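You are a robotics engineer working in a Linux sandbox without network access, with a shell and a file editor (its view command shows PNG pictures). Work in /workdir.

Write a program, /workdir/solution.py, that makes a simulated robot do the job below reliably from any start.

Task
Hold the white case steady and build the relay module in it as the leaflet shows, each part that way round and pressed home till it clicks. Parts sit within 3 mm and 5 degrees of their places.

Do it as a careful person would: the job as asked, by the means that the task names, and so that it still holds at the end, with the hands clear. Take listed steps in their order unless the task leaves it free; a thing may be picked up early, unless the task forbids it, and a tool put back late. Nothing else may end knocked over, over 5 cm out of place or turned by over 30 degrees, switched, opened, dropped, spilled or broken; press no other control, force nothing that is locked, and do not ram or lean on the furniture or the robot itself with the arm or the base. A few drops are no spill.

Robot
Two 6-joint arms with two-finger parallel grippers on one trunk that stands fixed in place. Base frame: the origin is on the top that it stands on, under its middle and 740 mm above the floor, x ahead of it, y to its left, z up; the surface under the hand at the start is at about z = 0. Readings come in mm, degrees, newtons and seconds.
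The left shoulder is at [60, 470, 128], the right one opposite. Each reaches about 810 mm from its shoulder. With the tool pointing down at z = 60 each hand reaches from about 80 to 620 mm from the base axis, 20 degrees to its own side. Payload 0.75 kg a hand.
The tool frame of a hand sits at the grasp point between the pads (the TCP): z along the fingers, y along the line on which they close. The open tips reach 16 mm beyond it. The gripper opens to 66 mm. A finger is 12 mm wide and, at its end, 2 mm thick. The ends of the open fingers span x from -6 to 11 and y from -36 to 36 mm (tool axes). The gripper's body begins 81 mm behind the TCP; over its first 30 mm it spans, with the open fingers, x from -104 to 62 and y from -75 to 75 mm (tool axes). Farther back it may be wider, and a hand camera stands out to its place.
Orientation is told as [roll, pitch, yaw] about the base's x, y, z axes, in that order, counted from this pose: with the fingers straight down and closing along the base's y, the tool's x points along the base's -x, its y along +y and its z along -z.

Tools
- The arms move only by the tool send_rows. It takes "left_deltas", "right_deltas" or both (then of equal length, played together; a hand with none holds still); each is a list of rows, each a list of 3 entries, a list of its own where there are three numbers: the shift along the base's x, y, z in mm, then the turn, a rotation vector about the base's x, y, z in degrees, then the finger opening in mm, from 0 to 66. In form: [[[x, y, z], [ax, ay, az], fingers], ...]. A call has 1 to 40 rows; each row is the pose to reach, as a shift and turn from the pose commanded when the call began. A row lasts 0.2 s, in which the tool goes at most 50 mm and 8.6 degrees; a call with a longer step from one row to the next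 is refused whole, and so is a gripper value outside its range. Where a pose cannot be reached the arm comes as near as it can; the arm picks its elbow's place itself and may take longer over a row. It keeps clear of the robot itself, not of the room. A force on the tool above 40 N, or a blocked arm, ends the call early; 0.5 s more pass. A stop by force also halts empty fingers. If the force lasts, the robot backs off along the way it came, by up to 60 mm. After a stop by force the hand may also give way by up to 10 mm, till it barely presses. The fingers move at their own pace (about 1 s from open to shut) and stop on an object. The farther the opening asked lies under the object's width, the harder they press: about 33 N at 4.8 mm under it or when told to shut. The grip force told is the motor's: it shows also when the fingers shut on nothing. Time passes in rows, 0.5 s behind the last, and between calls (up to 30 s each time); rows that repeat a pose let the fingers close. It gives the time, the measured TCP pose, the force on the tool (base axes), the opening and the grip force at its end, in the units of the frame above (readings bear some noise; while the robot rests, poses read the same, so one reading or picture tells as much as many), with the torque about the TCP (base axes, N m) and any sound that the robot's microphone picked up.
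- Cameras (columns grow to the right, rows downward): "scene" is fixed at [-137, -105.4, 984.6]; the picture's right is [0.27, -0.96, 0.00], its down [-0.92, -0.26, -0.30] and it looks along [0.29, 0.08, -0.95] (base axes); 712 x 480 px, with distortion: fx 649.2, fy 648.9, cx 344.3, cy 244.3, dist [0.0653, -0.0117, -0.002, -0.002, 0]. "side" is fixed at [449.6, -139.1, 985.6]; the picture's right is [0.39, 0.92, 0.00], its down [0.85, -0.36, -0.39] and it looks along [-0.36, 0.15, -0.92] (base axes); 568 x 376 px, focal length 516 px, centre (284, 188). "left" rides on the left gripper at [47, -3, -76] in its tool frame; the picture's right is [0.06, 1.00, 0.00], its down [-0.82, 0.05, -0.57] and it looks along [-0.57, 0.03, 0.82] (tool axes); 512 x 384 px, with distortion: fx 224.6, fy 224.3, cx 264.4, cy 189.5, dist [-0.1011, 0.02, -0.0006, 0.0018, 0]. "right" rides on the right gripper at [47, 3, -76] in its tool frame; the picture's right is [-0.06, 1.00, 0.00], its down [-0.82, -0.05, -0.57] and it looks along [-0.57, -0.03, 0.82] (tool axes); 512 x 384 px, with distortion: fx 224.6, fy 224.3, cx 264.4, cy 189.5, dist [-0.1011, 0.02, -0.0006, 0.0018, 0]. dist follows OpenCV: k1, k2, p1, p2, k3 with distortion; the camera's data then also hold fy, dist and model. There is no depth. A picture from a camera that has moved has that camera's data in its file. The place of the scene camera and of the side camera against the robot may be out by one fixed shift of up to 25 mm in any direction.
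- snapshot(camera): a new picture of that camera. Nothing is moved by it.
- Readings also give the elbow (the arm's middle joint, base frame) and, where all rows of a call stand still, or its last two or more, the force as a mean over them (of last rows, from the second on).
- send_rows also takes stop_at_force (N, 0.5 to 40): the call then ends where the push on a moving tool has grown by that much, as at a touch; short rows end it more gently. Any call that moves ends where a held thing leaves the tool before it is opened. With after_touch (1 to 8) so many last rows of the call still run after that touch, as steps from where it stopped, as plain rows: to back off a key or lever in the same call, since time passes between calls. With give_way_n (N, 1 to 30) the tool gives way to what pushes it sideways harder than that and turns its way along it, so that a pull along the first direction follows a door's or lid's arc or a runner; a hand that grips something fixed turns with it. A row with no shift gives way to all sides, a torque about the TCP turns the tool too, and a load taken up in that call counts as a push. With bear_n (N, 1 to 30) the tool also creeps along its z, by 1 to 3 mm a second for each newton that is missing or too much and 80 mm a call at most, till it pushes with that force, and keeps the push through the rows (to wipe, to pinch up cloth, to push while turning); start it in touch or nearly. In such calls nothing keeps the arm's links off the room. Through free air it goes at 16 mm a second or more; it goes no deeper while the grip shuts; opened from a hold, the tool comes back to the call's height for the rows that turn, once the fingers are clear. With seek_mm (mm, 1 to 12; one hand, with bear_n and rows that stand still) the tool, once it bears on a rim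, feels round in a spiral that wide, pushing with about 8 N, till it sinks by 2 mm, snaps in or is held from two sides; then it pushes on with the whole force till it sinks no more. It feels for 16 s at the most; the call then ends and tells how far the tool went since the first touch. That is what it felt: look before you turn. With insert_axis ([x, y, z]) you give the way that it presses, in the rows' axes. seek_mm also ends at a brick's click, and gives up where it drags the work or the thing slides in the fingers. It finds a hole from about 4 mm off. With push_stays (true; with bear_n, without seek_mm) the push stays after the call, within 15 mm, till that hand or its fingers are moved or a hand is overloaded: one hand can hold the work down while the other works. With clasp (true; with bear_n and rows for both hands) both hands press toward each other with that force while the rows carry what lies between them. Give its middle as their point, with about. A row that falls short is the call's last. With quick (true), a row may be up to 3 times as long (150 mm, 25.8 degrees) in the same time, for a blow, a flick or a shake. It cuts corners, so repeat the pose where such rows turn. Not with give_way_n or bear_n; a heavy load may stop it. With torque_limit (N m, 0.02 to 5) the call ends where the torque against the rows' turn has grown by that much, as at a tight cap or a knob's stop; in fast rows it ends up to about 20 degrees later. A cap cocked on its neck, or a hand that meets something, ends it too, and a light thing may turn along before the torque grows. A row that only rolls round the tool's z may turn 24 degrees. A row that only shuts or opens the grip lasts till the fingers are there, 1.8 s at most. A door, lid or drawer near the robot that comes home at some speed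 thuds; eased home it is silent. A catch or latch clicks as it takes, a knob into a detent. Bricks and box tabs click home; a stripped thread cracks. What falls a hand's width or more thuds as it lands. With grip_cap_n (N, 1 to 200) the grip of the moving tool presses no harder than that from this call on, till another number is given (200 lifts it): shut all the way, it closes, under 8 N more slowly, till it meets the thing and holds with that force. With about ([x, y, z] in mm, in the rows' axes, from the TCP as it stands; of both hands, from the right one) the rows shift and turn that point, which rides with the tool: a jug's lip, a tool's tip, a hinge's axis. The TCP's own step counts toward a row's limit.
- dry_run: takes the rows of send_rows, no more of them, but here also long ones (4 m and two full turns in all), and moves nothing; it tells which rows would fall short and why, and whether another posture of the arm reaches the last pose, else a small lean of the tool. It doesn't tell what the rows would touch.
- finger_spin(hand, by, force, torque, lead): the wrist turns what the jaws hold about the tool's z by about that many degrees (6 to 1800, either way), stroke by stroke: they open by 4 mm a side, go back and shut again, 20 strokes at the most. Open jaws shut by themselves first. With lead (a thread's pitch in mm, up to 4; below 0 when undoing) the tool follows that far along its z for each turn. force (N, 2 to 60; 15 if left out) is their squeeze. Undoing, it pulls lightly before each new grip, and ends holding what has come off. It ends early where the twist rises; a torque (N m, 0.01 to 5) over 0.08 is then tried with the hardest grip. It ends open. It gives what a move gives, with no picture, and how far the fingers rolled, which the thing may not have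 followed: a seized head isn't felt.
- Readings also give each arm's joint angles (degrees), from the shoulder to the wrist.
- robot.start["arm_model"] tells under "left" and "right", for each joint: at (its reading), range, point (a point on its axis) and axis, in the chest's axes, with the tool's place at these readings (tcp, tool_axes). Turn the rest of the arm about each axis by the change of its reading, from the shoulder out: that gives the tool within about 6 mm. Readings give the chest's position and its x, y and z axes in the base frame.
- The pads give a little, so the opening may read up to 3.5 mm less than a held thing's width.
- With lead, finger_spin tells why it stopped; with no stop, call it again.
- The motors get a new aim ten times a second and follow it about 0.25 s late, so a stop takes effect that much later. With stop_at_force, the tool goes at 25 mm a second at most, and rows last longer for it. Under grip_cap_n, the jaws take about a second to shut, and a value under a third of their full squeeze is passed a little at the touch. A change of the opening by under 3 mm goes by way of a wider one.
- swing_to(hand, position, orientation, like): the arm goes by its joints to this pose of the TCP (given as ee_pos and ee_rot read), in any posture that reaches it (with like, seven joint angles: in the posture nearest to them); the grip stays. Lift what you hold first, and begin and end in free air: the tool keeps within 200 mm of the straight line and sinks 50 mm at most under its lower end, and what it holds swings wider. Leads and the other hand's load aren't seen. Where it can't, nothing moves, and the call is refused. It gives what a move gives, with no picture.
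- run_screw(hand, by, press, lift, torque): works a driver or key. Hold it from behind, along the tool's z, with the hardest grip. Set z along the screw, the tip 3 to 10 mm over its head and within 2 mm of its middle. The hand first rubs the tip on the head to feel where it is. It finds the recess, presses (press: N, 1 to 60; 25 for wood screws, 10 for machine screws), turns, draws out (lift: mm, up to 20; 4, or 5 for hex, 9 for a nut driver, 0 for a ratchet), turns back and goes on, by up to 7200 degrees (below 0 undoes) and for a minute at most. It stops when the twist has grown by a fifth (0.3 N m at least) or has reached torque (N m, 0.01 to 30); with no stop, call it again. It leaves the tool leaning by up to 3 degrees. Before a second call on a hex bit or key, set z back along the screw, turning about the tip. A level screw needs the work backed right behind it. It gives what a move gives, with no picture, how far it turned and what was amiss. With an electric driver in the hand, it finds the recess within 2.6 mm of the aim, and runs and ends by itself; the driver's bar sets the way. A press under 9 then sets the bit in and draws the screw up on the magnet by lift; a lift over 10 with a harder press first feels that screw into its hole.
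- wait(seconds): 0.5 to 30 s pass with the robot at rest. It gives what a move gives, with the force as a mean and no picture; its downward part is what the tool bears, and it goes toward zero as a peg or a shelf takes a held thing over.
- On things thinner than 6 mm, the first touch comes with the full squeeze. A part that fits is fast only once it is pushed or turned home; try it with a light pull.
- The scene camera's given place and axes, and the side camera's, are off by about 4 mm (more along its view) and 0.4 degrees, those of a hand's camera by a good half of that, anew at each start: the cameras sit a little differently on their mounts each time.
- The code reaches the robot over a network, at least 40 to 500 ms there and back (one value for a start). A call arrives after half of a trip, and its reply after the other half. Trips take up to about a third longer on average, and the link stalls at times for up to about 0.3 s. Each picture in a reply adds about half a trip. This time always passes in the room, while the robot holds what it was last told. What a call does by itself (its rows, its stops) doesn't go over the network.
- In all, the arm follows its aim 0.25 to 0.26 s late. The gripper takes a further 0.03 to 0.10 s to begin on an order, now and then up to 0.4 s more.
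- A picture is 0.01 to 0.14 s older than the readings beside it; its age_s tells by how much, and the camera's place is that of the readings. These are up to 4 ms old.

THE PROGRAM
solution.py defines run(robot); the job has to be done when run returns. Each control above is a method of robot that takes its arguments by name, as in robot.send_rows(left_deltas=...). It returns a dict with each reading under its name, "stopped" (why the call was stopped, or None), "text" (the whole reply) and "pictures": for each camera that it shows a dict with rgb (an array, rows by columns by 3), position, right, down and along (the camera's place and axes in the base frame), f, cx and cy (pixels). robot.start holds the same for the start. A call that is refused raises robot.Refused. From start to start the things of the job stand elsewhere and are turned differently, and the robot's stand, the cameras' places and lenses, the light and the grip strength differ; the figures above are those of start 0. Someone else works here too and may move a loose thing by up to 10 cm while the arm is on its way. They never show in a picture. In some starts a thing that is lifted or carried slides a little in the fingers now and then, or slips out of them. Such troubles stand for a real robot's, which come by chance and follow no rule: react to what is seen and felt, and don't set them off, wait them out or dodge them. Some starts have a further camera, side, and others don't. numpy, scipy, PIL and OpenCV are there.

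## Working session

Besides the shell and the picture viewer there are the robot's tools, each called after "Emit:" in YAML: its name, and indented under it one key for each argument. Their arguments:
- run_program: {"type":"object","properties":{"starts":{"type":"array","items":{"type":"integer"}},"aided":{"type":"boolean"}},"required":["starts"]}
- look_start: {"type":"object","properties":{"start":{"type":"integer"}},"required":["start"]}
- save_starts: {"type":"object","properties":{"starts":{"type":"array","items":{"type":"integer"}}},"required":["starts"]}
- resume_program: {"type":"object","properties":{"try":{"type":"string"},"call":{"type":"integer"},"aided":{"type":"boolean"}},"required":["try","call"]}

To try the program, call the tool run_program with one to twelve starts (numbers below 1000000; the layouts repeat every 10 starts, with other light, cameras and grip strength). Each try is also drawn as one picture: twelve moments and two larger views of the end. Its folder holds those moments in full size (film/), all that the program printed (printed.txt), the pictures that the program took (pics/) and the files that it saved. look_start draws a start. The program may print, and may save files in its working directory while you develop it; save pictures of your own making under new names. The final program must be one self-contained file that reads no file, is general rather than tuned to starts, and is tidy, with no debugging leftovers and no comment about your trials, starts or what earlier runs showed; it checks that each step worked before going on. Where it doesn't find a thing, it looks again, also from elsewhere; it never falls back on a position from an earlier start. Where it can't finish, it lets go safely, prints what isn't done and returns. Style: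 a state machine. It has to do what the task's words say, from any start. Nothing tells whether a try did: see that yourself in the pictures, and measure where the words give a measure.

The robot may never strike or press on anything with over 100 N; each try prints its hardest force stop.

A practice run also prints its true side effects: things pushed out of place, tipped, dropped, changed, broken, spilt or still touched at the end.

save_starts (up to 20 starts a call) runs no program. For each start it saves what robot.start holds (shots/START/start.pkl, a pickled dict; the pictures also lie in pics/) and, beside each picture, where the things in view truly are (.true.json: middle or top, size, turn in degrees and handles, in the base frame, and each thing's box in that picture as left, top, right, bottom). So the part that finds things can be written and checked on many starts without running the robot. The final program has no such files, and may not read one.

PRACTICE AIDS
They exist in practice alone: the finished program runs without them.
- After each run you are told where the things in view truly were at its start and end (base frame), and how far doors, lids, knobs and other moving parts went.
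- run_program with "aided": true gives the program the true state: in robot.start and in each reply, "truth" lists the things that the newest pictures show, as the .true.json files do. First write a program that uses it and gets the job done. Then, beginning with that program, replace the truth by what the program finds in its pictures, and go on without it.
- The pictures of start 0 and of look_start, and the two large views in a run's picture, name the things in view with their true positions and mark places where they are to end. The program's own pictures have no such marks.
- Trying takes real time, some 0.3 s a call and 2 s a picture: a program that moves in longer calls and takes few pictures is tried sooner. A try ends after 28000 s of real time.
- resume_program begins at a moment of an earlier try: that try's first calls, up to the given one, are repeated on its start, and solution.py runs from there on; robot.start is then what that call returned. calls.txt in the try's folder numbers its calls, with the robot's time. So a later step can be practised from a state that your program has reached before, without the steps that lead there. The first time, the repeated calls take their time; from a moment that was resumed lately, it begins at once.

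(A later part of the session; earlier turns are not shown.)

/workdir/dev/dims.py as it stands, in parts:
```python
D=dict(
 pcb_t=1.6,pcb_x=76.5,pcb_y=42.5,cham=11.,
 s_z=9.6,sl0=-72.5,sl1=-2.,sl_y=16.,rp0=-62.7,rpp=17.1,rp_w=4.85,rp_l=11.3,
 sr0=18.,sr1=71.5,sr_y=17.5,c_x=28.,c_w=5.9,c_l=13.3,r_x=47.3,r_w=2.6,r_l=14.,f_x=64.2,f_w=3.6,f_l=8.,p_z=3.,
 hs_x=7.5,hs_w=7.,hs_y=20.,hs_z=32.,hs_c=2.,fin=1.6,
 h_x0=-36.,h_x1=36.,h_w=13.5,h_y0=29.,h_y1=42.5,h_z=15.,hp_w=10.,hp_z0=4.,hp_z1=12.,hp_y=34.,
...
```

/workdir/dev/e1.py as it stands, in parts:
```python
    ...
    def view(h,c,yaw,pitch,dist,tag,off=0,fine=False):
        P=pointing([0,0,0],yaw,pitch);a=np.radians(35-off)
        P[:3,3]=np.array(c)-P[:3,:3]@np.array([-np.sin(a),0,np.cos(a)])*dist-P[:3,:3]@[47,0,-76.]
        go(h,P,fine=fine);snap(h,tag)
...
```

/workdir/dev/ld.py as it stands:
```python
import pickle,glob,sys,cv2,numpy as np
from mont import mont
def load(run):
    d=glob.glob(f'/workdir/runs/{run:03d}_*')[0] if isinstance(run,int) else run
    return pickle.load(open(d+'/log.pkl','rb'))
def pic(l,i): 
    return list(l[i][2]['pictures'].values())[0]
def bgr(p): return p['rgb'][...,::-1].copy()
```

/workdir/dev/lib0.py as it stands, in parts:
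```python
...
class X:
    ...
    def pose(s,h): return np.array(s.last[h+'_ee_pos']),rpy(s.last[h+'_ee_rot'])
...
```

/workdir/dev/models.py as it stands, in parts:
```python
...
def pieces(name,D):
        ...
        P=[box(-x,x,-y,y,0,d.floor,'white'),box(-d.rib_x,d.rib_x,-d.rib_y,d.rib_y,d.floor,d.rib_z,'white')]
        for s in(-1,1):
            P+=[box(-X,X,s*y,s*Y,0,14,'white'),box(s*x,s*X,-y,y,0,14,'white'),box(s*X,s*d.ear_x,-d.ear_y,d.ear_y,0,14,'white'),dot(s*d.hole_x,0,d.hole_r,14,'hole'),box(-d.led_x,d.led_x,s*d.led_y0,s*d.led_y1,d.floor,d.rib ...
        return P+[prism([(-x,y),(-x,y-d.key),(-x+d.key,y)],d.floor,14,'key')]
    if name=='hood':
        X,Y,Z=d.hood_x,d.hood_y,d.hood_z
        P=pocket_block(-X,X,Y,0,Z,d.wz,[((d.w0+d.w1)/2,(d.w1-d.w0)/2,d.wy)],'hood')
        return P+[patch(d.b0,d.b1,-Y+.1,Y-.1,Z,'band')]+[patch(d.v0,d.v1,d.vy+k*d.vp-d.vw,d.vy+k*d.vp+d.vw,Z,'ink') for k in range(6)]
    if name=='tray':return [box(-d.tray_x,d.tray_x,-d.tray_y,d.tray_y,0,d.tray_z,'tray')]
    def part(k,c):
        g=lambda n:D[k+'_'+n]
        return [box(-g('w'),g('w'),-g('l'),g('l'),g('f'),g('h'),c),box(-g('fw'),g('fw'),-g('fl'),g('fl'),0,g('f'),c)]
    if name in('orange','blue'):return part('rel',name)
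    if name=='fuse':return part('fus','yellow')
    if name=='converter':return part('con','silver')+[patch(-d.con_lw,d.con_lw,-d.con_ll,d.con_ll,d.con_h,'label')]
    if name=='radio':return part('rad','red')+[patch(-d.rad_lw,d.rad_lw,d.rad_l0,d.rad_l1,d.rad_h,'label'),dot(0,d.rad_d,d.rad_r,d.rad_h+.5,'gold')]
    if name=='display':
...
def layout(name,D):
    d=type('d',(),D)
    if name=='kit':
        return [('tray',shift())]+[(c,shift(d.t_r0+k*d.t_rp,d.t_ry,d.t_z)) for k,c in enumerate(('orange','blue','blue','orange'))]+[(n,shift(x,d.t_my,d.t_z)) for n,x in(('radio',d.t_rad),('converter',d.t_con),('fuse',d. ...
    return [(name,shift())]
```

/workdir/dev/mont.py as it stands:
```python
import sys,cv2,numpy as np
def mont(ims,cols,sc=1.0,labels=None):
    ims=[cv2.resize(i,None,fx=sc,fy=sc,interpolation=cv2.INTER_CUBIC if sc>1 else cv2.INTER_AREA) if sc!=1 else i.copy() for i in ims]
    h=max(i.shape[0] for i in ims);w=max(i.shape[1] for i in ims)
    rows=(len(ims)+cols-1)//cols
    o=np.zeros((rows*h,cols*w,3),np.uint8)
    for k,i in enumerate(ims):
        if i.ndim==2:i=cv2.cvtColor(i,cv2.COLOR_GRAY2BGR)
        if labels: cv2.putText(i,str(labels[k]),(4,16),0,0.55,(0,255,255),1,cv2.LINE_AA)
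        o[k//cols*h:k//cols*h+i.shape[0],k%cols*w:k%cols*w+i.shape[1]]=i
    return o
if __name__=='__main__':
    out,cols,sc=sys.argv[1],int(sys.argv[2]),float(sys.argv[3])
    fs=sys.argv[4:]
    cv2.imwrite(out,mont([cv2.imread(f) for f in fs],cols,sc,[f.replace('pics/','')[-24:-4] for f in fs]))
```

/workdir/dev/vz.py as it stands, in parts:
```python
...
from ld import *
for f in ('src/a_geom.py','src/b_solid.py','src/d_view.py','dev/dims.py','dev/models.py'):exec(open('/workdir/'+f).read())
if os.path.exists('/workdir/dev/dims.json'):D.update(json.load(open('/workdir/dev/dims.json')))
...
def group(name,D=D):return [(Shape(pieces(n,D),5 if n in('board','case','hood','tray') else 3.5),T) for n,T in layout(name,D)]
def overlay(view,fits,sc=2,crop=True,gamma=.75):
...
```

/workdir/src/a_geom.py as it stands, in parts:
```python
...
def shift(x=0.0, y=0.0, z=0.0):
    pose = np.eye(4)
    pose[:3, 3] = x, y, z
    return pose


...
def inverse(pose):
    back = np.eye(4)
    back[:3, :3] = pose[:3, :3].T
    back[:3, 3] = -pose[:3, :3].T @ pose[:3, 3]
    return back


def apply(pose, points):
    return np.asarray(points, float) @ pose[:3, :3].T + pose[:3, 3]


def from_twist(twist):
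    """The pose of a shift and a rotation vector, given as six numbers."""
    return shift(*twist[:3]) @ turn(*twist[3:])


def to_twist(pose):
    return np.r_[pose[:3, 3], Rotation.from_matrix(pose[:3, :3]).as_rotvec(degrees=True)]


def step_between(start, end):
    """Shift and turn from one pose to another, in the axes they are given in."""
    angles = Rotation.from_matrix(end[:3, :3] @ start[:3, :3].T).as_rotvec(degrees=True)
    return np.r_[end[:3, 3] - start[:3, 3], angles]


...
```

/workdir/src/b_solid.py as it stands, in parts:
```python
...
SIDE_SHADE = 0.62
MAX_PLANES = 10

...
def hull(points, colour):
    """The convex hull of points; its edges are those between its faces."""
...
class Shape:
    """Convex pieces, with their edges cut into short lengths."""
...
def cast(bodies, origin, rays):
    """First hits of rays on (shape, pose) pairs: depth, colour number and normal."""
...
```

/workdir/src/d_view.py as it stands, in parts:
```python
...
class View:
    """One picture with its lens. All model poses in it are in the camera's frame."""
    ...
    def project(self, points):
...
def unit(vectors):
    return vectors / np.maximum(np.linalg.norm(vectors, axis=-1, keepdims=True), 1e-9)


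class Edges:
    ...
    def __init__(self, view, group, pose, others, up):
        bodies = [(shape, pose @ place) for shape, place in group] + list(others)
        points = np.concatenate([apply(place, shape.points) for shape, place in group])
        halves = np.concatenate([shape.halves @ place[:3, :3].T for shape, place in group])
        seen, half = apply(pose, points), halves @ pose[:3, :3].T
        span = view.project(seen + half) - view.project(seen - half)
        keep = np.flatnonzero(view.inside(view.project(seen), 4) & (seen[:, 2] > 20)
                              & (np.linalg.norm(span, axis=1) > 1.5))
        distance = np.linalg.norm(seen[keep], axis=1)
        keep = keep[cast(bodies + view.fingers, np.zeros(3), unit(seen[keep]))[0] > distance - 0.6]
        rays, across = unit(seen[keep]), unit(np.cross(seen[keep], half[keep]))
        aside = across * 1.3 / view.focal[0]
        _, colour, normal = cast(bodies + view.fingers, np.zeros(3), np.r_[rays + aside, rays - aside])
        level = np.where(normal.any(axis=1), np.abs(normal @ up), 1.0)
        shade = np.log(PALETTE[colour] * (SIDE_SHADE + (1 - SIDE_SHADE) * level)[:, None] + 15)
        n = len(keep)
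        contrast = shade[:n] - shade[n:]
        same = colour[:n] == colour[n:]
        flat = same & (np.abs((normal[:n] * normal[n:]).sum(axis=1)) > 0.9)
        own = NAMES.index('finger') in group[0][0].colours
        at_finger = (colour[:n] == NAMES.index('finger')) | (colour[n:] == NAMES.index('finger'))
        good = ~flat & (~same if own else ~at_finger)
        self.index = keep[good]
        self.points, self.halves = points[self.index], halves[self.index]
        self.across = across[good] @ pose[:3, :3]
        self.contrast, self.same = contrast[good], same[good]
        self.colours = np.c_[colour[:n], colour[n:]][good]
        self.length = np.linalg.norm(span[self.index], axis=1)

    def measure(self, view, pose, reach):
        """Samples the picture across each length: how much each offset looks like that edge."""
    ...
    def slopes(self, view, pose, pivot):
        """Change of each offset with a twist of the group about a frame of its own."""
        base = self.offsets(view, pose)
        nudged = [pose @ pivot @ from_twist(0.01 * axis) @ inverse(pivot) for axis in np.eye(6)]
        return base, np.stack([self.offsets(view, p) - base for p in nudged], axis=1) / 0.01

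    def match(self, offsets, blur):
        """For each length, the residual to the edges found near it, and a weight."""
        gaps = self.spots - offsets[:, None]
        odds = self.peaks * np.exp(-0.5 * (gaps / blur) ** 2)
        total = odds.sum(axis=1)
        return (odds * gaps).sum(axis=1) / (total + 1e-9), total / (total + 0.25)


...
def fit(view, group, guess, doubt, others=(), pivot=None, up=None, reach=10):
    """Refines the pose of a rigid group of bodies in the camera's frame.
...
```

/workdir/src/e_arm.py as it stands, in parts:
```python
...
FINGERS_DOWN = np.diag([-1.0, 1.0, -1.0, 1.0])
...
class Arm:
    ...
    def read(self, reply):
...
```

View /workdir/start0/pics/000_scene.png

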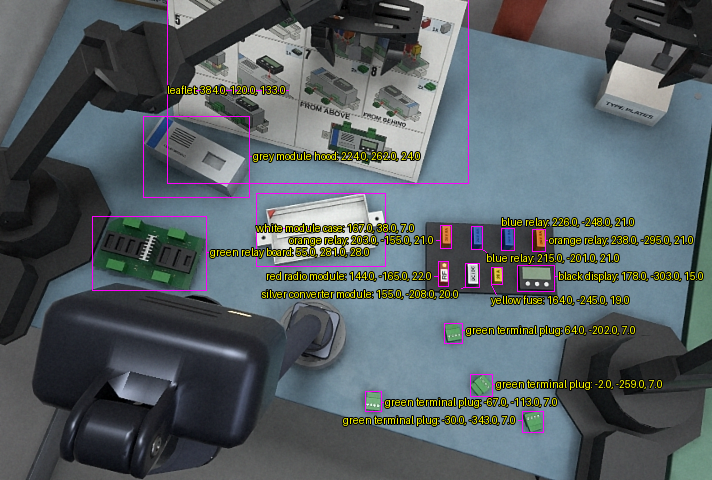

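```bash
cd /workdir; ls runs runs/008*/ shots/17 shots/17/pics; cat shots/17/pics/*scene.true.json | head -c 3500; python -c "
import pickle,glob
print(pickle.load(open(glob.glob('runs/008*')[0]+'/notes.pkl','rb')))" | head -c 3000
```

```text
runs:
002_start8
003_start8
004_start9
005_start8
006_start8
006_start9
007_start8
007_start9
008_start17
009_start17

runs/008_start17/:
calls.txt
film
film.png
log.pkl
notes.pkl
pics
printed.txt
solution.py

shots/17:
pics
start.pkl

shots/17/pics:
000_left.json
000_left.png
000_left.true.json
000_right.json
000_right.png
000_right.true.json
000_scene.json
000_scene.png
000_scene.true.json
000_side.json
000_side.png
000_side.true.json
{"time_s": 0.0, "things": [{"name": "white module case", "centre": [186.0, 52.0, 7.0], "size": [204.0, 92.0, 14.0], "yaw": -104.0, "tilt": 0, "foot_top_z": [0.0, 14.0], "box": [281, 231, 409, 292]}, {"name": "green relay board", "centre": [55.0, 269.0, 28.0], "size": [153.0, 85.0, 32.0], "yaw": -105.0, "tilt": 0, "foot_top_z": [12.0, 44.0], "box": [175, 347, 282, 409]}, {"name": "orange relay", "centre": [228.0, -158.0, 21.0], "size": [13.0, 29.0, 32.0], "yaw": -93.0, "tilt": 0, "foot_top_z": [5.0, 37.0], "box": [453, 188, 468, 211]}, {"name": "blue relay", "centre": [223.0, -254.0, 21.0], "size": [13.0, 29.0, 32.0], "yaw": -93.0, "tilt": 0, "foot_top_z": [5.0, 37.0], "box": [508, 177, 525, 199]}, {"name": "blue relay", "centre": [225.0, -206.0, 21.0], "size": [13.0, 29.0, 32.0], "yaw": -93.0, "tilt": 0, "foot_top_z": [5.0, 37.0], "box": [481, 183, 496, 206]}, {"name": "orange relay", "centre": [220.0, -302.0, 21.0], "size": [13.0, 29.0, 32.0], "yaw": -93.0, "tilt": 0, "foot_top_z": [5.0, 37.0], "box": [535, 170, 553, 193]}, {"name": "silver converter module", "centre": [166.0, -195.0, 20.0], "size":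 [16.0, 32.0, 29.0], "yaw": -93.0, "tilt": 0, "foot_top_z": [5.0, 34.0], "box": [485, 216, 505, 241]}, {"name": "red radio module", "centre": [168.0, -151.0, 22.0], "size": [13.0, 32.0, 34.0], "yaw": -93.0, "tilt": 0, "foot_top_z": [5.0, 39.0], "box": [461, 222, 477, 247]}, {"name": "yellow fuse", "centre": [164.0, -233.0, 19.0], "size": [12.0, 22.0, 28.0], "yaw": -93.0, "tilt": 0, "foot_top_z": [5.0, 33.0], "box": [510, 215, 524, 233]}, {"name": "grey module hood", "centre": [215.0, 304.0, 24.0], "size": [153.0, 56.0, 48.0], "yaw": -112.0, "tilt": 0, "foot_top_z": [0.0, 48.0], "box": [126, 259, 238, 309]}, {"name": "black display", "centre": [161.0, -293.0, 15.0], "size": [52.0, 38.0, 20.0], "yaw": -93.0, "tilt": 0, "foot_top_z": [5.0, 25.0], "box": [532, 201, 572, 232]}, {"name": "green terminal plug", "centre": [73.0, -49.0, 7.0], "size": [22.0, 13.0, 26.0], "yaw": -82.0, "tilt": 90, "foot_top_z": [0.0, 13.0], "box": [418, 300, 437, 321]}, {"name": "green terminal plug", "centre": [55.0, -133.0, 7.0], "size": [22.0, 13.0, 26.0], "yaw": -63.0, "tilt": 90, "foot_top_z": [0.0, 13.0], "box": [471, 296, 492, 317]}, {"name": "green terminal plug", "centre": [72.0, -283.0, 7.0], "size": [22.0, 13.0, 26.0], "yaw": 78.0, "tilt": 90, "foot_top_z": [0.0, 13.0], "box": [556, 261, 574, 279]}, {"name": "green terminal plug", "centre": [69.0, -201.0, 7.0], "size": [22.0, 13.0, 26.0], "yaw": 122.0, "tilt": 90, "foot_top_z": [0.0, 13.0], "box": [507, 275, 529, 295]}, {"name": "leaflet", "centre": [431.0, 11.0, 133.0], "size": [420.0, 193.0, 265.0], "yaw": -105.0, "tilt": 0, "foot_top_z": [0.0, 265.0], "box": [166, -6, 474, 180]}]}[(11, 'case'), (13, 'op66'), (15, 'op45'), (17, 'op25'), (19, 'op10'), (21, 'op0'), (23, 'op66'), (29, 'case'), (37, 'board'), (39, 'board'), (41, 'board'),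 (48, 'board'), (50, 'board'), (53, 'hood'), (60, 'kit'), (66, 'kit'), (72, 'kit'), (78, 'kit'), (84, 'kit'), (86, 'kit'), (89, 'plug'), (91, 'plug'), (93, 'plug'), (95, 'plug'), (97, 'plug'), (99, 'plug'), (103, 'grip'), (105, 'grip'), (108, 'grip'), (109, 'g'), (110, 'g')]
```

```bash
cd /workdir/dev; python -c "
from ld import *
s,l=load(8)
cv2.imwrite('../v/a.png',mont([bgr(pic(l,i)) for i in (11,37,39,48,53,66)],3,1.0,[11,37,39,48,53,66]))
"
```

```text
(no output)
```

View /workdir/v/a.png

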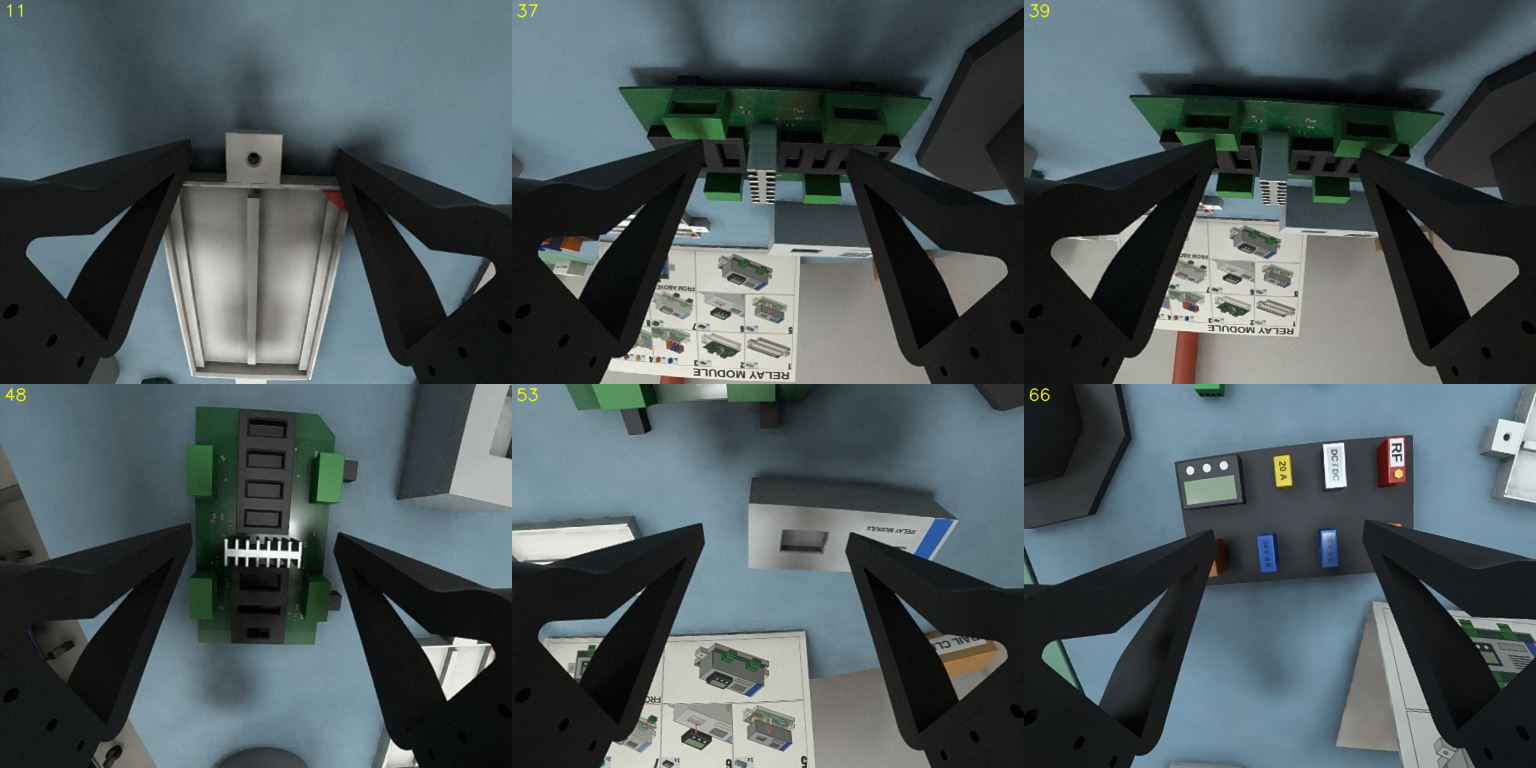

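```bash
cd /workdir/dev; python -c "
from ld import *
s,l=load(8)
g=lambda i:(255*(bgr(pic(l,i))/255.)**0.5).astype(np.uint8)
cv2.imwrite('../v/a.png',mont([g(i)[110:] for i in (13,15,17,86)],2,1.6,[13,15,17,86]))
for i in (13,15,17,19,21,23,86):print(i,l[i][1],l[i][2].get('left_opening'),l[i][2].get('right_opening'),l[i-1][2].get('left_opening'))
print(s['arm_model']['left'])
print(l[13][2].keys())
"
```

```text
13 {'camera': 'left'} None None 66.0
15 {'camera': 'left'} None None 45.0
17 {'camera': 'left'} None None 25.0
19 {'camera': 'left'} None None 23.6
21 {'camera': 'left'} None None 23.6
23 {'camera': 'left'} None None 66.0
86 {'camera': 'right'} None None 66.0
{'at': [53.7, 26.23, 0.0, 56.67, 0.05, 97.92, 53.6], 'range': [[-175.0, 175.0], [-104.0, 70.0], [0.0, 0.0], [2.0, 178.0], [-175.0, 175.0], [-105.0, 126.0], [-175.0, 175.0]], 'point': [[60.0, 470.0, -48.0], [60.0, 470.0, 0.0], [60.0, 470.0, 0.0], [170.1, 320.1, 242.8], [287.6, 160.1, 267.5], [346.4, 80.1, 279.9], [345.4, 81.3, 175.1]], 'axis': [[0.0, 0.0, -1.0], [0.8059, 0.592, 0.0], [0.0, 0.0, 0.0], [0.8059, 0.592, 0.0], [-0.5875, 0.7998, -0.1235], [0.806, 0.5919, -0.0009], [0.0093, -0.011, 0.9999]], 'slides': [False, False, False, False, False, False, False], 'tcp': [344.6, 82.4, 80.1], 'tool_axes': [[-1.0, 0.001, 0.0085], [0.0011, 0.9999, 0.011], [-0.0085, 0.011, -0.9999]]}
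dict_keys(['stopped', 'text', 'taken', 'truth', 'pictures'])
```

View /workdir/v/a.png

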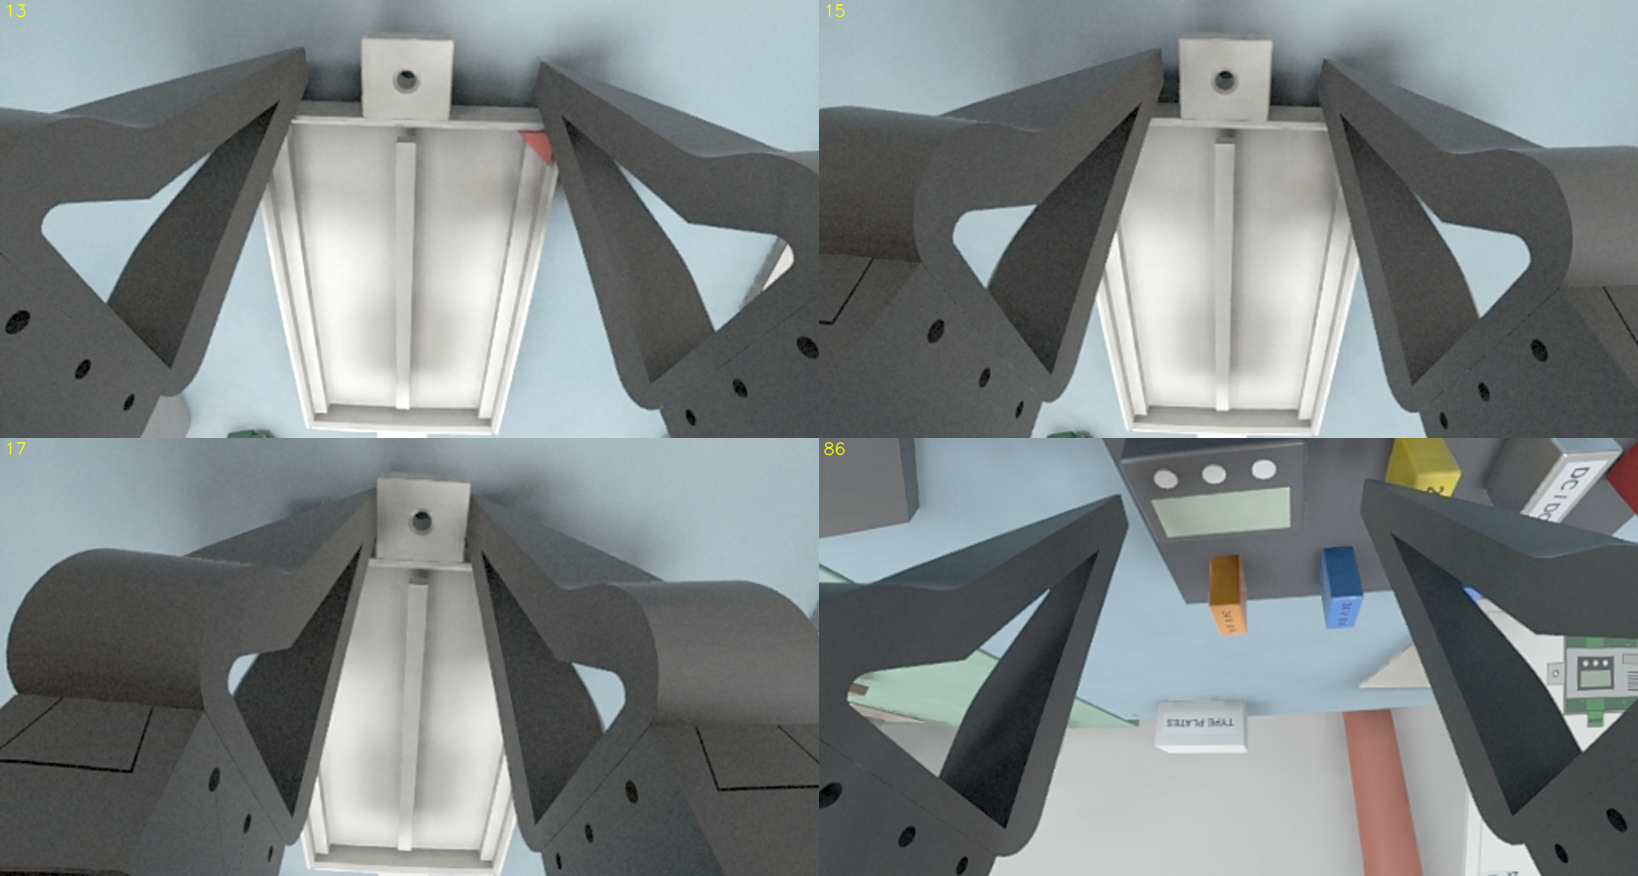

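```bash
cd /workdir/dev; cat > /tmp/t.py <<'E'
from vz import *
exec(open('/workdir/src/e_arm.py').read())
s,l=load(8)
def tool(reply,h):
    P=shift(*reply[h+'_ee_pos']);P[:3,:3]=Rotation.from_euler('xyz',reply[h+'_ee_rot'],degrees=True).as_matrix();return P@FINGERS_DOWN
v=View(pic(l,13));M=inverse(tool(l[12][2],'left'))@v.pose
print(M)
for st in (0,1,2,3,17):
    S=pickle.load(open(f'/workdir/shots/{st}/start.pkl','rb'))
    for h in('left','right'):
        w=View(S['pictures'][h]);print(st,h,to_twist(inverse(tool(S,h))@w.pose),w.focal,w.centre,w.dist,S[h+'_opening'])
def ray(v,p):
    K=np.array([[v.focal[0],0,v.centre[0]],[0,v.focal[1],v.centre[1]],[0,0,1]])
    q=cv2.undistortPointsIter(np.array([[p]],float),K,v.dist,None,None,(3,50,1e-9))[0,0];return M[:3,:3]@[*q,1]
def px(x,y):return [(x+.5)/1.6-.5,(y+.5)/1.6-.5+110]
for name,p,y in [('tipnear',(303,47),-33),('tipfar',(307,87),-33),('far2',(197,372),-33),('tipnearR',(542,61),33),('tipfarR',(536,100),33),('far2R',(622,382),33)]:
    r=ray(v,px(*p));t=(y-M[1,3])/r[1];print(name,M[:3,3]+t*r)
for name,p,q,sg in [('apex',(279,101),(362,545-438),1),('low',(171,369),(293,817-438),1),('knee',(150,198),(291,647-438),1),('round',(41,228),(228,690-438),1),('kneeout',(145,127),(296,570-438),1),('hole',(82,369),(247,823-438),1),('apexR',(563,115),(483,552-438),-1),('lowR',(650,383),(536,824-438),-1),('kneeR',(688,221),(571,661-438),-1),('rootend',(197,372),(305,828-438),1)]:
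    a,b=ray(v,px(*p)),ray(v,px(*q));A=np.c_[a,-b];t=np.linalg.lstsq(A,np.array([0,-20.5*sg,0]),rcond=None)[0];print(name,M[:3,3]+t[0]*a,A@t-np.array([0,-20.5*sg,0]))
E
PYTHONPATH=. python /tmp/t.py
```

```text
Traceback (most recent call last):
  File "/tmp/t.py", line 1, in <module>
    from vz import *
  File "/workdir/dev/vz.py", line 2, in <module>
    from ld import *
  File "/workdir/dev/ld.py", line 1, in <module>
    import pickle,glob,sys,cv2,numpy as np
ModuleNotFoundError: No module named 'cv2'
```

```bash
cd /workdir/dev; echo $PYTHONPATH; cp /tmp/t.py t.py; python t.py
```

```text
[[  0.06  -0.82  -0.57  47.1 ]
 [  1.     0.05   0.03  -2.79]
 [ -0.    -0.58   0.82 -75.51]
 [  0.     0.     0.     1.  ]]
0 left [ 47.35  -2.76 -75.13 -28.07 -26.51  83.6 ] [224.6 224.3] [264.4 189.5] [-0.1   0.02 -0.    0.    0.  ] 66.0
0 right [ 46.8    3.6  -76.03 -26.85 -28.54  90.21] [224.6 224.3] [264.4 189.5] [-0.1   0.02 -0.    0.    0.  ] 66.0
1 left [ 46.83  -2.25 -75.21 -28.11 -26.51  83.64] [224.6 224.3] [264.4 189.5] [-0.1   0.02 -0.    0.    0.  ] 66.0
1 right [ 45.96   3.31 -75.95 -26.89 -28.54  90.2 ] [224.6 224.3] [264.4 189.5] [-0.1   0.02 -0.    0.    0.  ] 66.0
2 left [ 46.89  -3.03 -75.31 -28.15 -26.47  83.62] [224.6 224.3] [264.4 189.5] [-0.1   0.02 -0.    0.    0.  ] 65.9
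2 right [ 46.75   3.66 -75.8  -26.96 -28.58  90.26] [224.6 224.3] [264.4 189.5] [-0.1   0.02 -0.    0.    0.  ] 65.9
3 left [ 46.85  -3.03 -75.24 -28.09 -26.52  83.58] [224.6 224.3] [264.4 189.5] [-0.1   0.02 -0.    0.    0.  ] 66.0
3 right [ 47.76   1.98 -75.9  -26.95 -28.56  90.19] [224.6 224.3] [264.4 189.5] [-0.1   0.02 -0.    0.    0.  ] 66.0
17 left [ 46.85  -2.69 -75.43 -28.06 -26.49  83.63] [224.6 224.3] [264.4 189.5] [-0.1   0.02 -0.    0.    0.  ] 66.0
17 right [ 46.6    3.35 -75.77 -26.82 -28.63  90.17] [224.6 224.3] [264.4 189.5] [-0.1   0.02 -0.    0.    0.  ] 66.0
tipnear [  8.15 -33.    14.86]
tipfar [ -3.57 -33.    13.79]
far2 [-12.62 -33.   -56.62]
tipnearR [ 7.02 33.   16.77]
tipfarR [-3.86 33.   13.57]
far2R [-15.46  33.   -55.42]
apex [  0.65 -35.42  -1.2 ] [0.42 0.01 0.27]
low [-18.57 -40.52 -54.69] [-0.04  0.   -0.11]
knee [  9.54 -39.1  -42.62] [0.12 0.   0.14]
round [ 17.58 -40.34 -54.79] [0.4  0.03 0.62]
kneeout [ 19.5  -37.86 -39.28] [-0.3   0.01 -0.22]
hole [ -0.78 -41.04 -61.28] [-0.    0.   -0.02]
apexR [ 0.3  35.32 -0.53] [ 0.67 -0.03  0.43]
lowR [-19.75  40.53 -54.4 ] [-0.04 -0.   -0.12]
kneeR [  4.94  43.39 -38.74] [ 0.35 -0.01  0.42]
rootend [-26.5  -40.02 -52.24] [0.38 0.1  1.35]
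```

```bash
cd /workdir; python - <<'E'
s=open('src/d_view.py').read()
s=s.replace("""        _, colour, normal = cast(bodies + view.fingers, np.zeros(3), np.r_[rays + aside, rays - aside])
""","""        depth, colour, normal = cast(bodies + view.fingers, np.zeros(3), np.r_[rays + aside, rays - aside])
""")
s=s.replace("""        flat = same & (np.abs((normal[:n] * normal[n:]).sum(axis=1)) > 0.9)
""","""        depth = np.minimum(depth, 1e4)
        flat = same & (np.abs((normal[:n] * normal[n:]).sum(axis=1)) > 0.9) & (np.abs(depth[:n] - depth[n:]) < 4)
""")
open('src/d_view.py','w').write(s)
E
cat > dev/dimfit.py <<'E'
from vz import *
exec(open('/workdir/src/e_arm.py').read())
def tool(reply,h):
    P=shift(*reply[h+'_ee_pos']);P[:3,:3]=Rotation.from_euler('xyz',reply[h+'_ee_rot'],degrees=True).as_matrix();return P@FINGERS_DOWN
def before(l,i,key):
    for k in range(i,-1,-1):
        if key in l[k][2]:return l[k][2]
def pts(name,Dn,base,kw={}):
    out=[]
    for (n,T),(sh,_) in zip(layout(name,Dn),base):
        E=np.concatenate([e for _,e,_ in pieces(n,Dn)])
        out.append(apply(T,E[sh.edge_of,0]+(E[sh.edge_of,1]-E[sh.edge_of,0])*sh.along[:,None]))
    return np.concatenate(out)
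def dimfit(items,keys,iters=5,prior=2.,doubt=(2,2,2,1,1,1),reach=6,blur=1.3,verbose=True):
    """items: list of dict(view,name,pose[,others])"""
    D0={k:D[k] for k in keys}
    for it in range(iters):
        H=np.eye(len(keys))/prior**2;g=np.array([D0[k]-D[k] for k in keys])/prior**2
        cache={}
        for t in items:
            n=t['name']
            if n not in cache:
                G=group(n);p0=pts(n,D,G);cache[n]=(G,[(pts(n,{**D,k:D[k]+.05},G)-p0)/.05 for k in keys])
            G,dp=cache[n];v=t['view']
            f=fit(v,G,t['pose'],doubt,t.get('others',()),reach=reach);t['pose']=f.pose;t['fit']=f;e=f.edges
            if e is None:continue
            e.measure(v,f.pose,6)
            off,S=e.slopes(v,f.pose,shift(*G[0][0].middle));r,w=e.match(off,blur if it>1 else blur*1.5)
            J=np.stack([((v.project(apply(f.pose,e.points+.01*d[e.index]))-e.pixels)*e.normals).sum(1)-off for d in dp],1)/.01
            w=w*np.clip(e.length/8,.3,1)*np.where(e.same,.5,1)*t.get('w',1)
            A=(S.T*w)@S+np.eye(6)*1e-3;B=(S.T*w)@J;X=np.linalg.solve(A,np.c_[B,(S.T*w)@r])
            H+=(J.T*w)@J-B.T@X[:,:-1];g+=(J.T*w)@r-B.T@X[:,-1]
        d=np.linalg.solve(H,g)
        for k,x in zip(keys,d):D[k]=round(float(D[k]+x),3)
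    sd=np.sqrt(np.diag(np.linalg.inv(H)))
    if verbose:
        print(' '.join(f'{k}={D[k]:.2f}({s:.2f})' for k,s in zip(keys,sd)));print('support',[round(t['fit'].support,2) for t in items])
def save():json.dump(D,open('/workdir/dev/dims.json','w'))
def show(items,cols=3,sc=2,out='a',**k):
    cv2.imwrite(f'/workdir/v/{out}.png',mont([overlay(t['view'],[t['fit']],sc,**k) for t in items],cols))
MOUNT={'left':from_twist([47,-2.8,-75.4,-28.09,-26.51,83.61]),'right':from_twist([47,3.2,-75.9,-26.9,-28.57,90.2])}
def with_fingers(v,h,gap,mount=None):
    v.fingers=[(Shape(pieces('fingers',{**D,'gap':gap})),inverse(MOUNT[h] if mount is None else mount))];return v
def view_of(l,i):
    h=l[i][1]['camera'];v=View(pic(l,i))
    return with_fingers(v,h,before(l,i,h+'_opening')[h+'_opening']) if h in MOUNT else v
E
cat >> dev/models.py <<'E'
E
python - <<'E'
s=open('/workdir/dev/models.py').read()
s=s.replace("    if name=='tray':","""    if name=='fingers':
        P=[]
        for s in(-1,1):
            g=d.gap/2
            P+=[hull([(x,s*(g+y),z) for x,y,z in[(d.fa_x,0,d.fa_z),(d.fb_x,0,d.fb_z),(d.fa_x,d.f_t,d.fa_z),(d.fb_x,d.f_t,d.fb_z),(d.fc_x,d.fc_y,-52),(d.fd_x,d.fd_y,-52),(d.fe_x,d.fe_y,-52),(-15,d.fe_y,-52)]],'finger')]
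            P+=[hull([(x,s*(g+y),z) for y0 in(0,1) for x,y,z in[(-22,(7,45)[y0],-52),(18,(5,45)[y0],-40),(27,(5,45)[y0],-48),(29,(5,45)[y0],-60),(20,(5,45)[y0],-80),(-22,(7,45)[y0],-80)]],'finger')]
        return P
    if name=='tray':""")
open('/workdir/dev/models.py','w').write(s)
s=open('/workdir/dev/dims.py').read()
s=s.replace(" t_r0="," gap=66.,fa_x=7.5,fa_z=16.,fb_x=-4.,fb_z=14.,f_t=2.,fc_x=-22.,fc_y=4.,fd_x=21.,fd_y=4.,fe_x=21.,fe_y=38.,\n t_r0=")
open('/workdir/dev/dims.py','w').write(s)
s=open('/workdir/src/b_solid.py').read()
s=s.replace("MAX_PLANES = 10","MAX_PLANES = 12")
open('/workdir/src/b_solid.py','w').write(s)
E
cd dev; cat > t.py <<'E'
from dimfit import *
s,l=load(8)
def wire(v,bodies,sc=1.5):
    o=cv2.resize((255*(v.rgb[...,::-1]/255)**.5).astype(np.uint8),None,fx=sc,fy=sc,interpolation=cv2.INTER_CUBIC)
    yy,xx=np.mgrid[:o.shape[0],:o.shape[1]];p=np.c_[(xx.ravel()+.5)/sc-.5,(yy.ravel()+.5)/sc-.5]
    K=np.array([[v.focal[0],0,v.centre[0]],[0,v.focal[1],v.centre[1]],[0,0,1]])
    q=cv2.undistortPointsIter(p[:,None],K,v.dist,None,None,(3,20,1e-9))[:,0];r=unit(np.c_[q,np.ones(len(q))])
    m=np.concatenate([np.isfinite(cast(bodies,np.zeros(3),r[k:k+50000])[0]) for k in range(0,len(r),50000)]).reshape(o.shape[:2]).astype(np.uint8)
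    o[cv2.morphologyEx(m,cv2.MORPH_GRADIENT,np.ones((2,2)))>0]=(0,0,255);return o[int(110*sc):]
vs=[view_of(l,i) for i in(13,15,17,86)]
cv2.imwrite('../v/a.png',mont([wire(v,v.fingers) for v in vs],2))
E
python t.py
```

```text
(no output)
```

View /workdir/v/a.png

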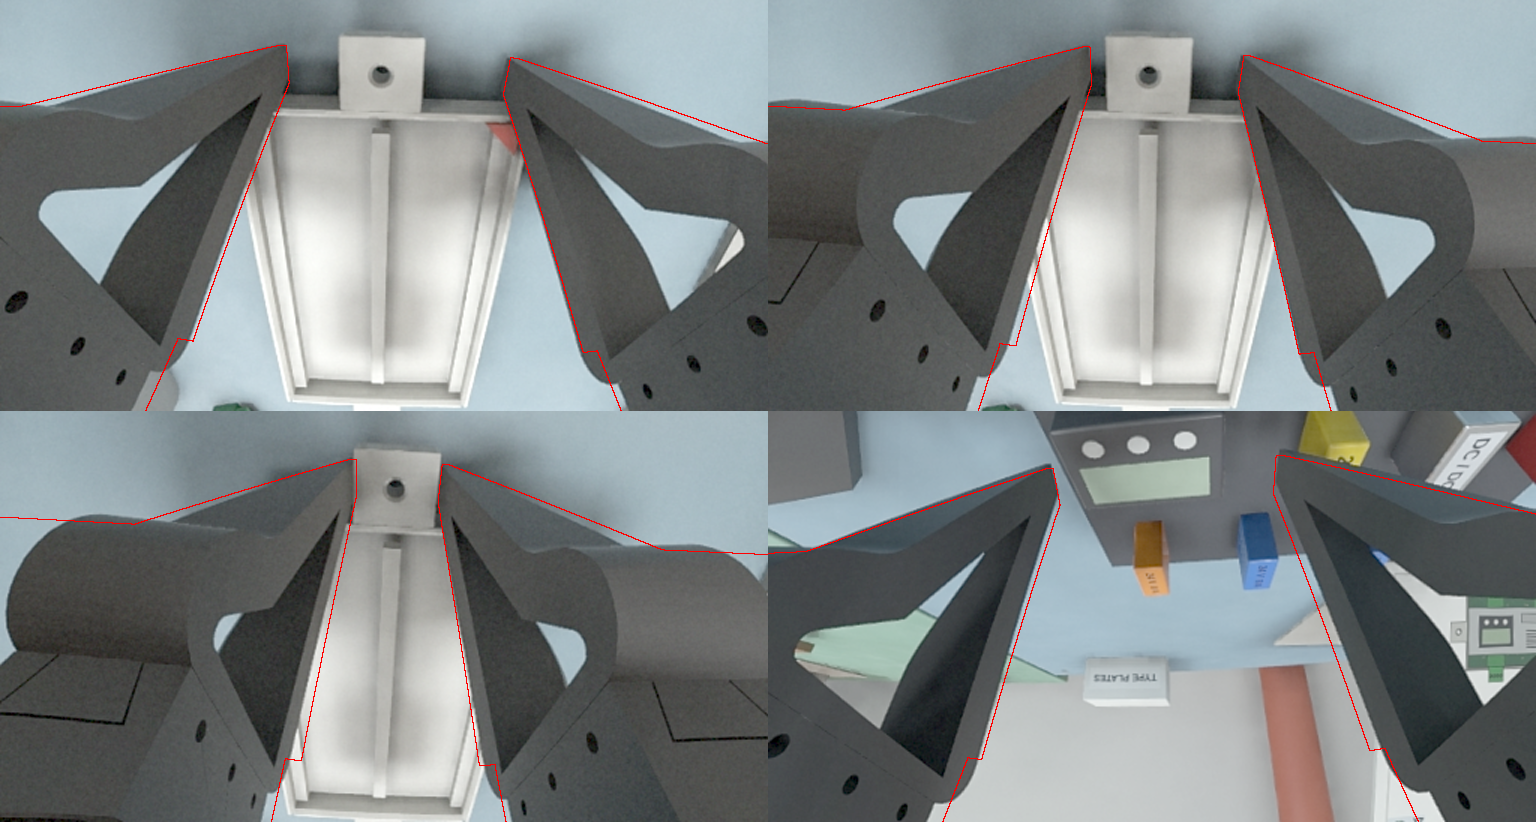

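```bash
cd /workdir/dev; python - <<'E'
s=open('dimfit.py').read()
s=s.replace("""            f=fit(v,G,t['pose'],doubt,t.get('others',()),reach=reach);t['pose']=f.pose;t['fit']=f;e=f.edges
""","""            piv=t.get('pivot',shift(*G[0][0].middle));g0=t.get('anchor',t['pose']);db=np.array(t.get('doubt',doubt),float)
            f=fit(v,G,g0,db,t.get('others',()),pivot=piv,reach=reach);t['pose']=f.pose;t['fit']=f;e=f.edges
            tw=to_twist(inverse(piv)@inverse(g0)@f.pose@piv)
""")
s=s.replace("e.slopes(v,f.pose,shift(*G[0][0].middle))","e.slopes(v,f.pose,piv)")
s=s.replace("A=(S.T*w)@S+np.eye(6)*1e-3;B=(S.T*w)@J;X=np.linalg.solve(A,np.c_[B,(S.T*w)@r])","P=np.diag(db**-2.)*('anchor' in t);A=(S.T*w)@S+np.eye(6)*1e-3+P;B=(S.T*w)@J;X=np.linalg.solve(A,np.c_[B,(S.T*w)@r-P@tw])")
open('dimfit.py','w').write(s)
s=open('models.py').read()
s=s.replace("    if name=='fingers':\n","    if name[:3]=='tip':return pieces('fingers',{**D,'gap':float(name[3:])})[::2]\n    if name=='roots':return pieces('fingers',D)[1::2]\n    if name=='fingers':\n")
open('models.py','w').write(s)
E
cat > t.py <<'E'
from dimfit import *
s,l=load(8)
items=[]
def add(p,h,gap):
    v=View(p);items.append(dict(view=v,h=h,name=f'tip{gap}',pose=inverse(MOUNT[h]),anchor=inverse(MOUNT[h]),doubt=[2,2,2,.25,.25,.25],pivot=MOUNT[h],others=[(Shape(pieces('roots',{**D,'gap':gap})),inverse(MOUNT[h]))]))
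D.update(fc_y=6.,fe_y=36.)
for i,g in((13,66),(15,45),(17,25)):add(pic(l,i),'left',g);items[-1]['w']=3
for st in range(20):
    S=pickle.load(open(f'/workdir/shots/{st}/start.pkl','rb'))
    for h in('left','right'):add(S['pictures'][h],h,66)
dimfit(items,['fb_x','fb_z','fc_x','fc_y','fe_x','fe_y','f_t'],reach=10,iters=4)
for t in items:print(t['h'],step_between(MOUNT[t['h']],inverse(t['pose'])),t['fit'].spread[:3])
show(items[:3]+items[5:8],2,1.6);save()
E
python t.py
```

```text
Traceback (most recent call last):
  File "/workdir/dev/t.py", line 11, in <module>
    dimfit(items,['fb_x','fb_z','fc_x','fc_y','fe_x','fe_y','f_t'],reach=10,iters=4)
    ~~~~~~^^^^^^^^^^^^^^^^^^^^^^^^^^^^^^^^^^^^^^^^^^^^^^^^^^^^^^^^^^^^^^^^^^^^^^^^^^
  File "/workdir/dev/dimfit.py", line 23, in dimfit
    G=group(n);p0=pts(n,D,G);cache[n]=(G,[(pts(n,{**D,k:D[k]+.05},G)-p0)/.05 for k in keys])
                                           ~~~^^^^^^^^^^^^^^^^^^^^^^
  File "/workdir/dev/dimfit.py", line 12, in pts
    out.append(apply(T,E[sh.edge_of,0]+(E[sh.edge_of,1]-E[sh.edge_of,0])*sh.along[:,None]))
                       ~^^^^^^^^^^^^^^
IndexError: index 30 is out of bounds for axis 0 with size 30
```

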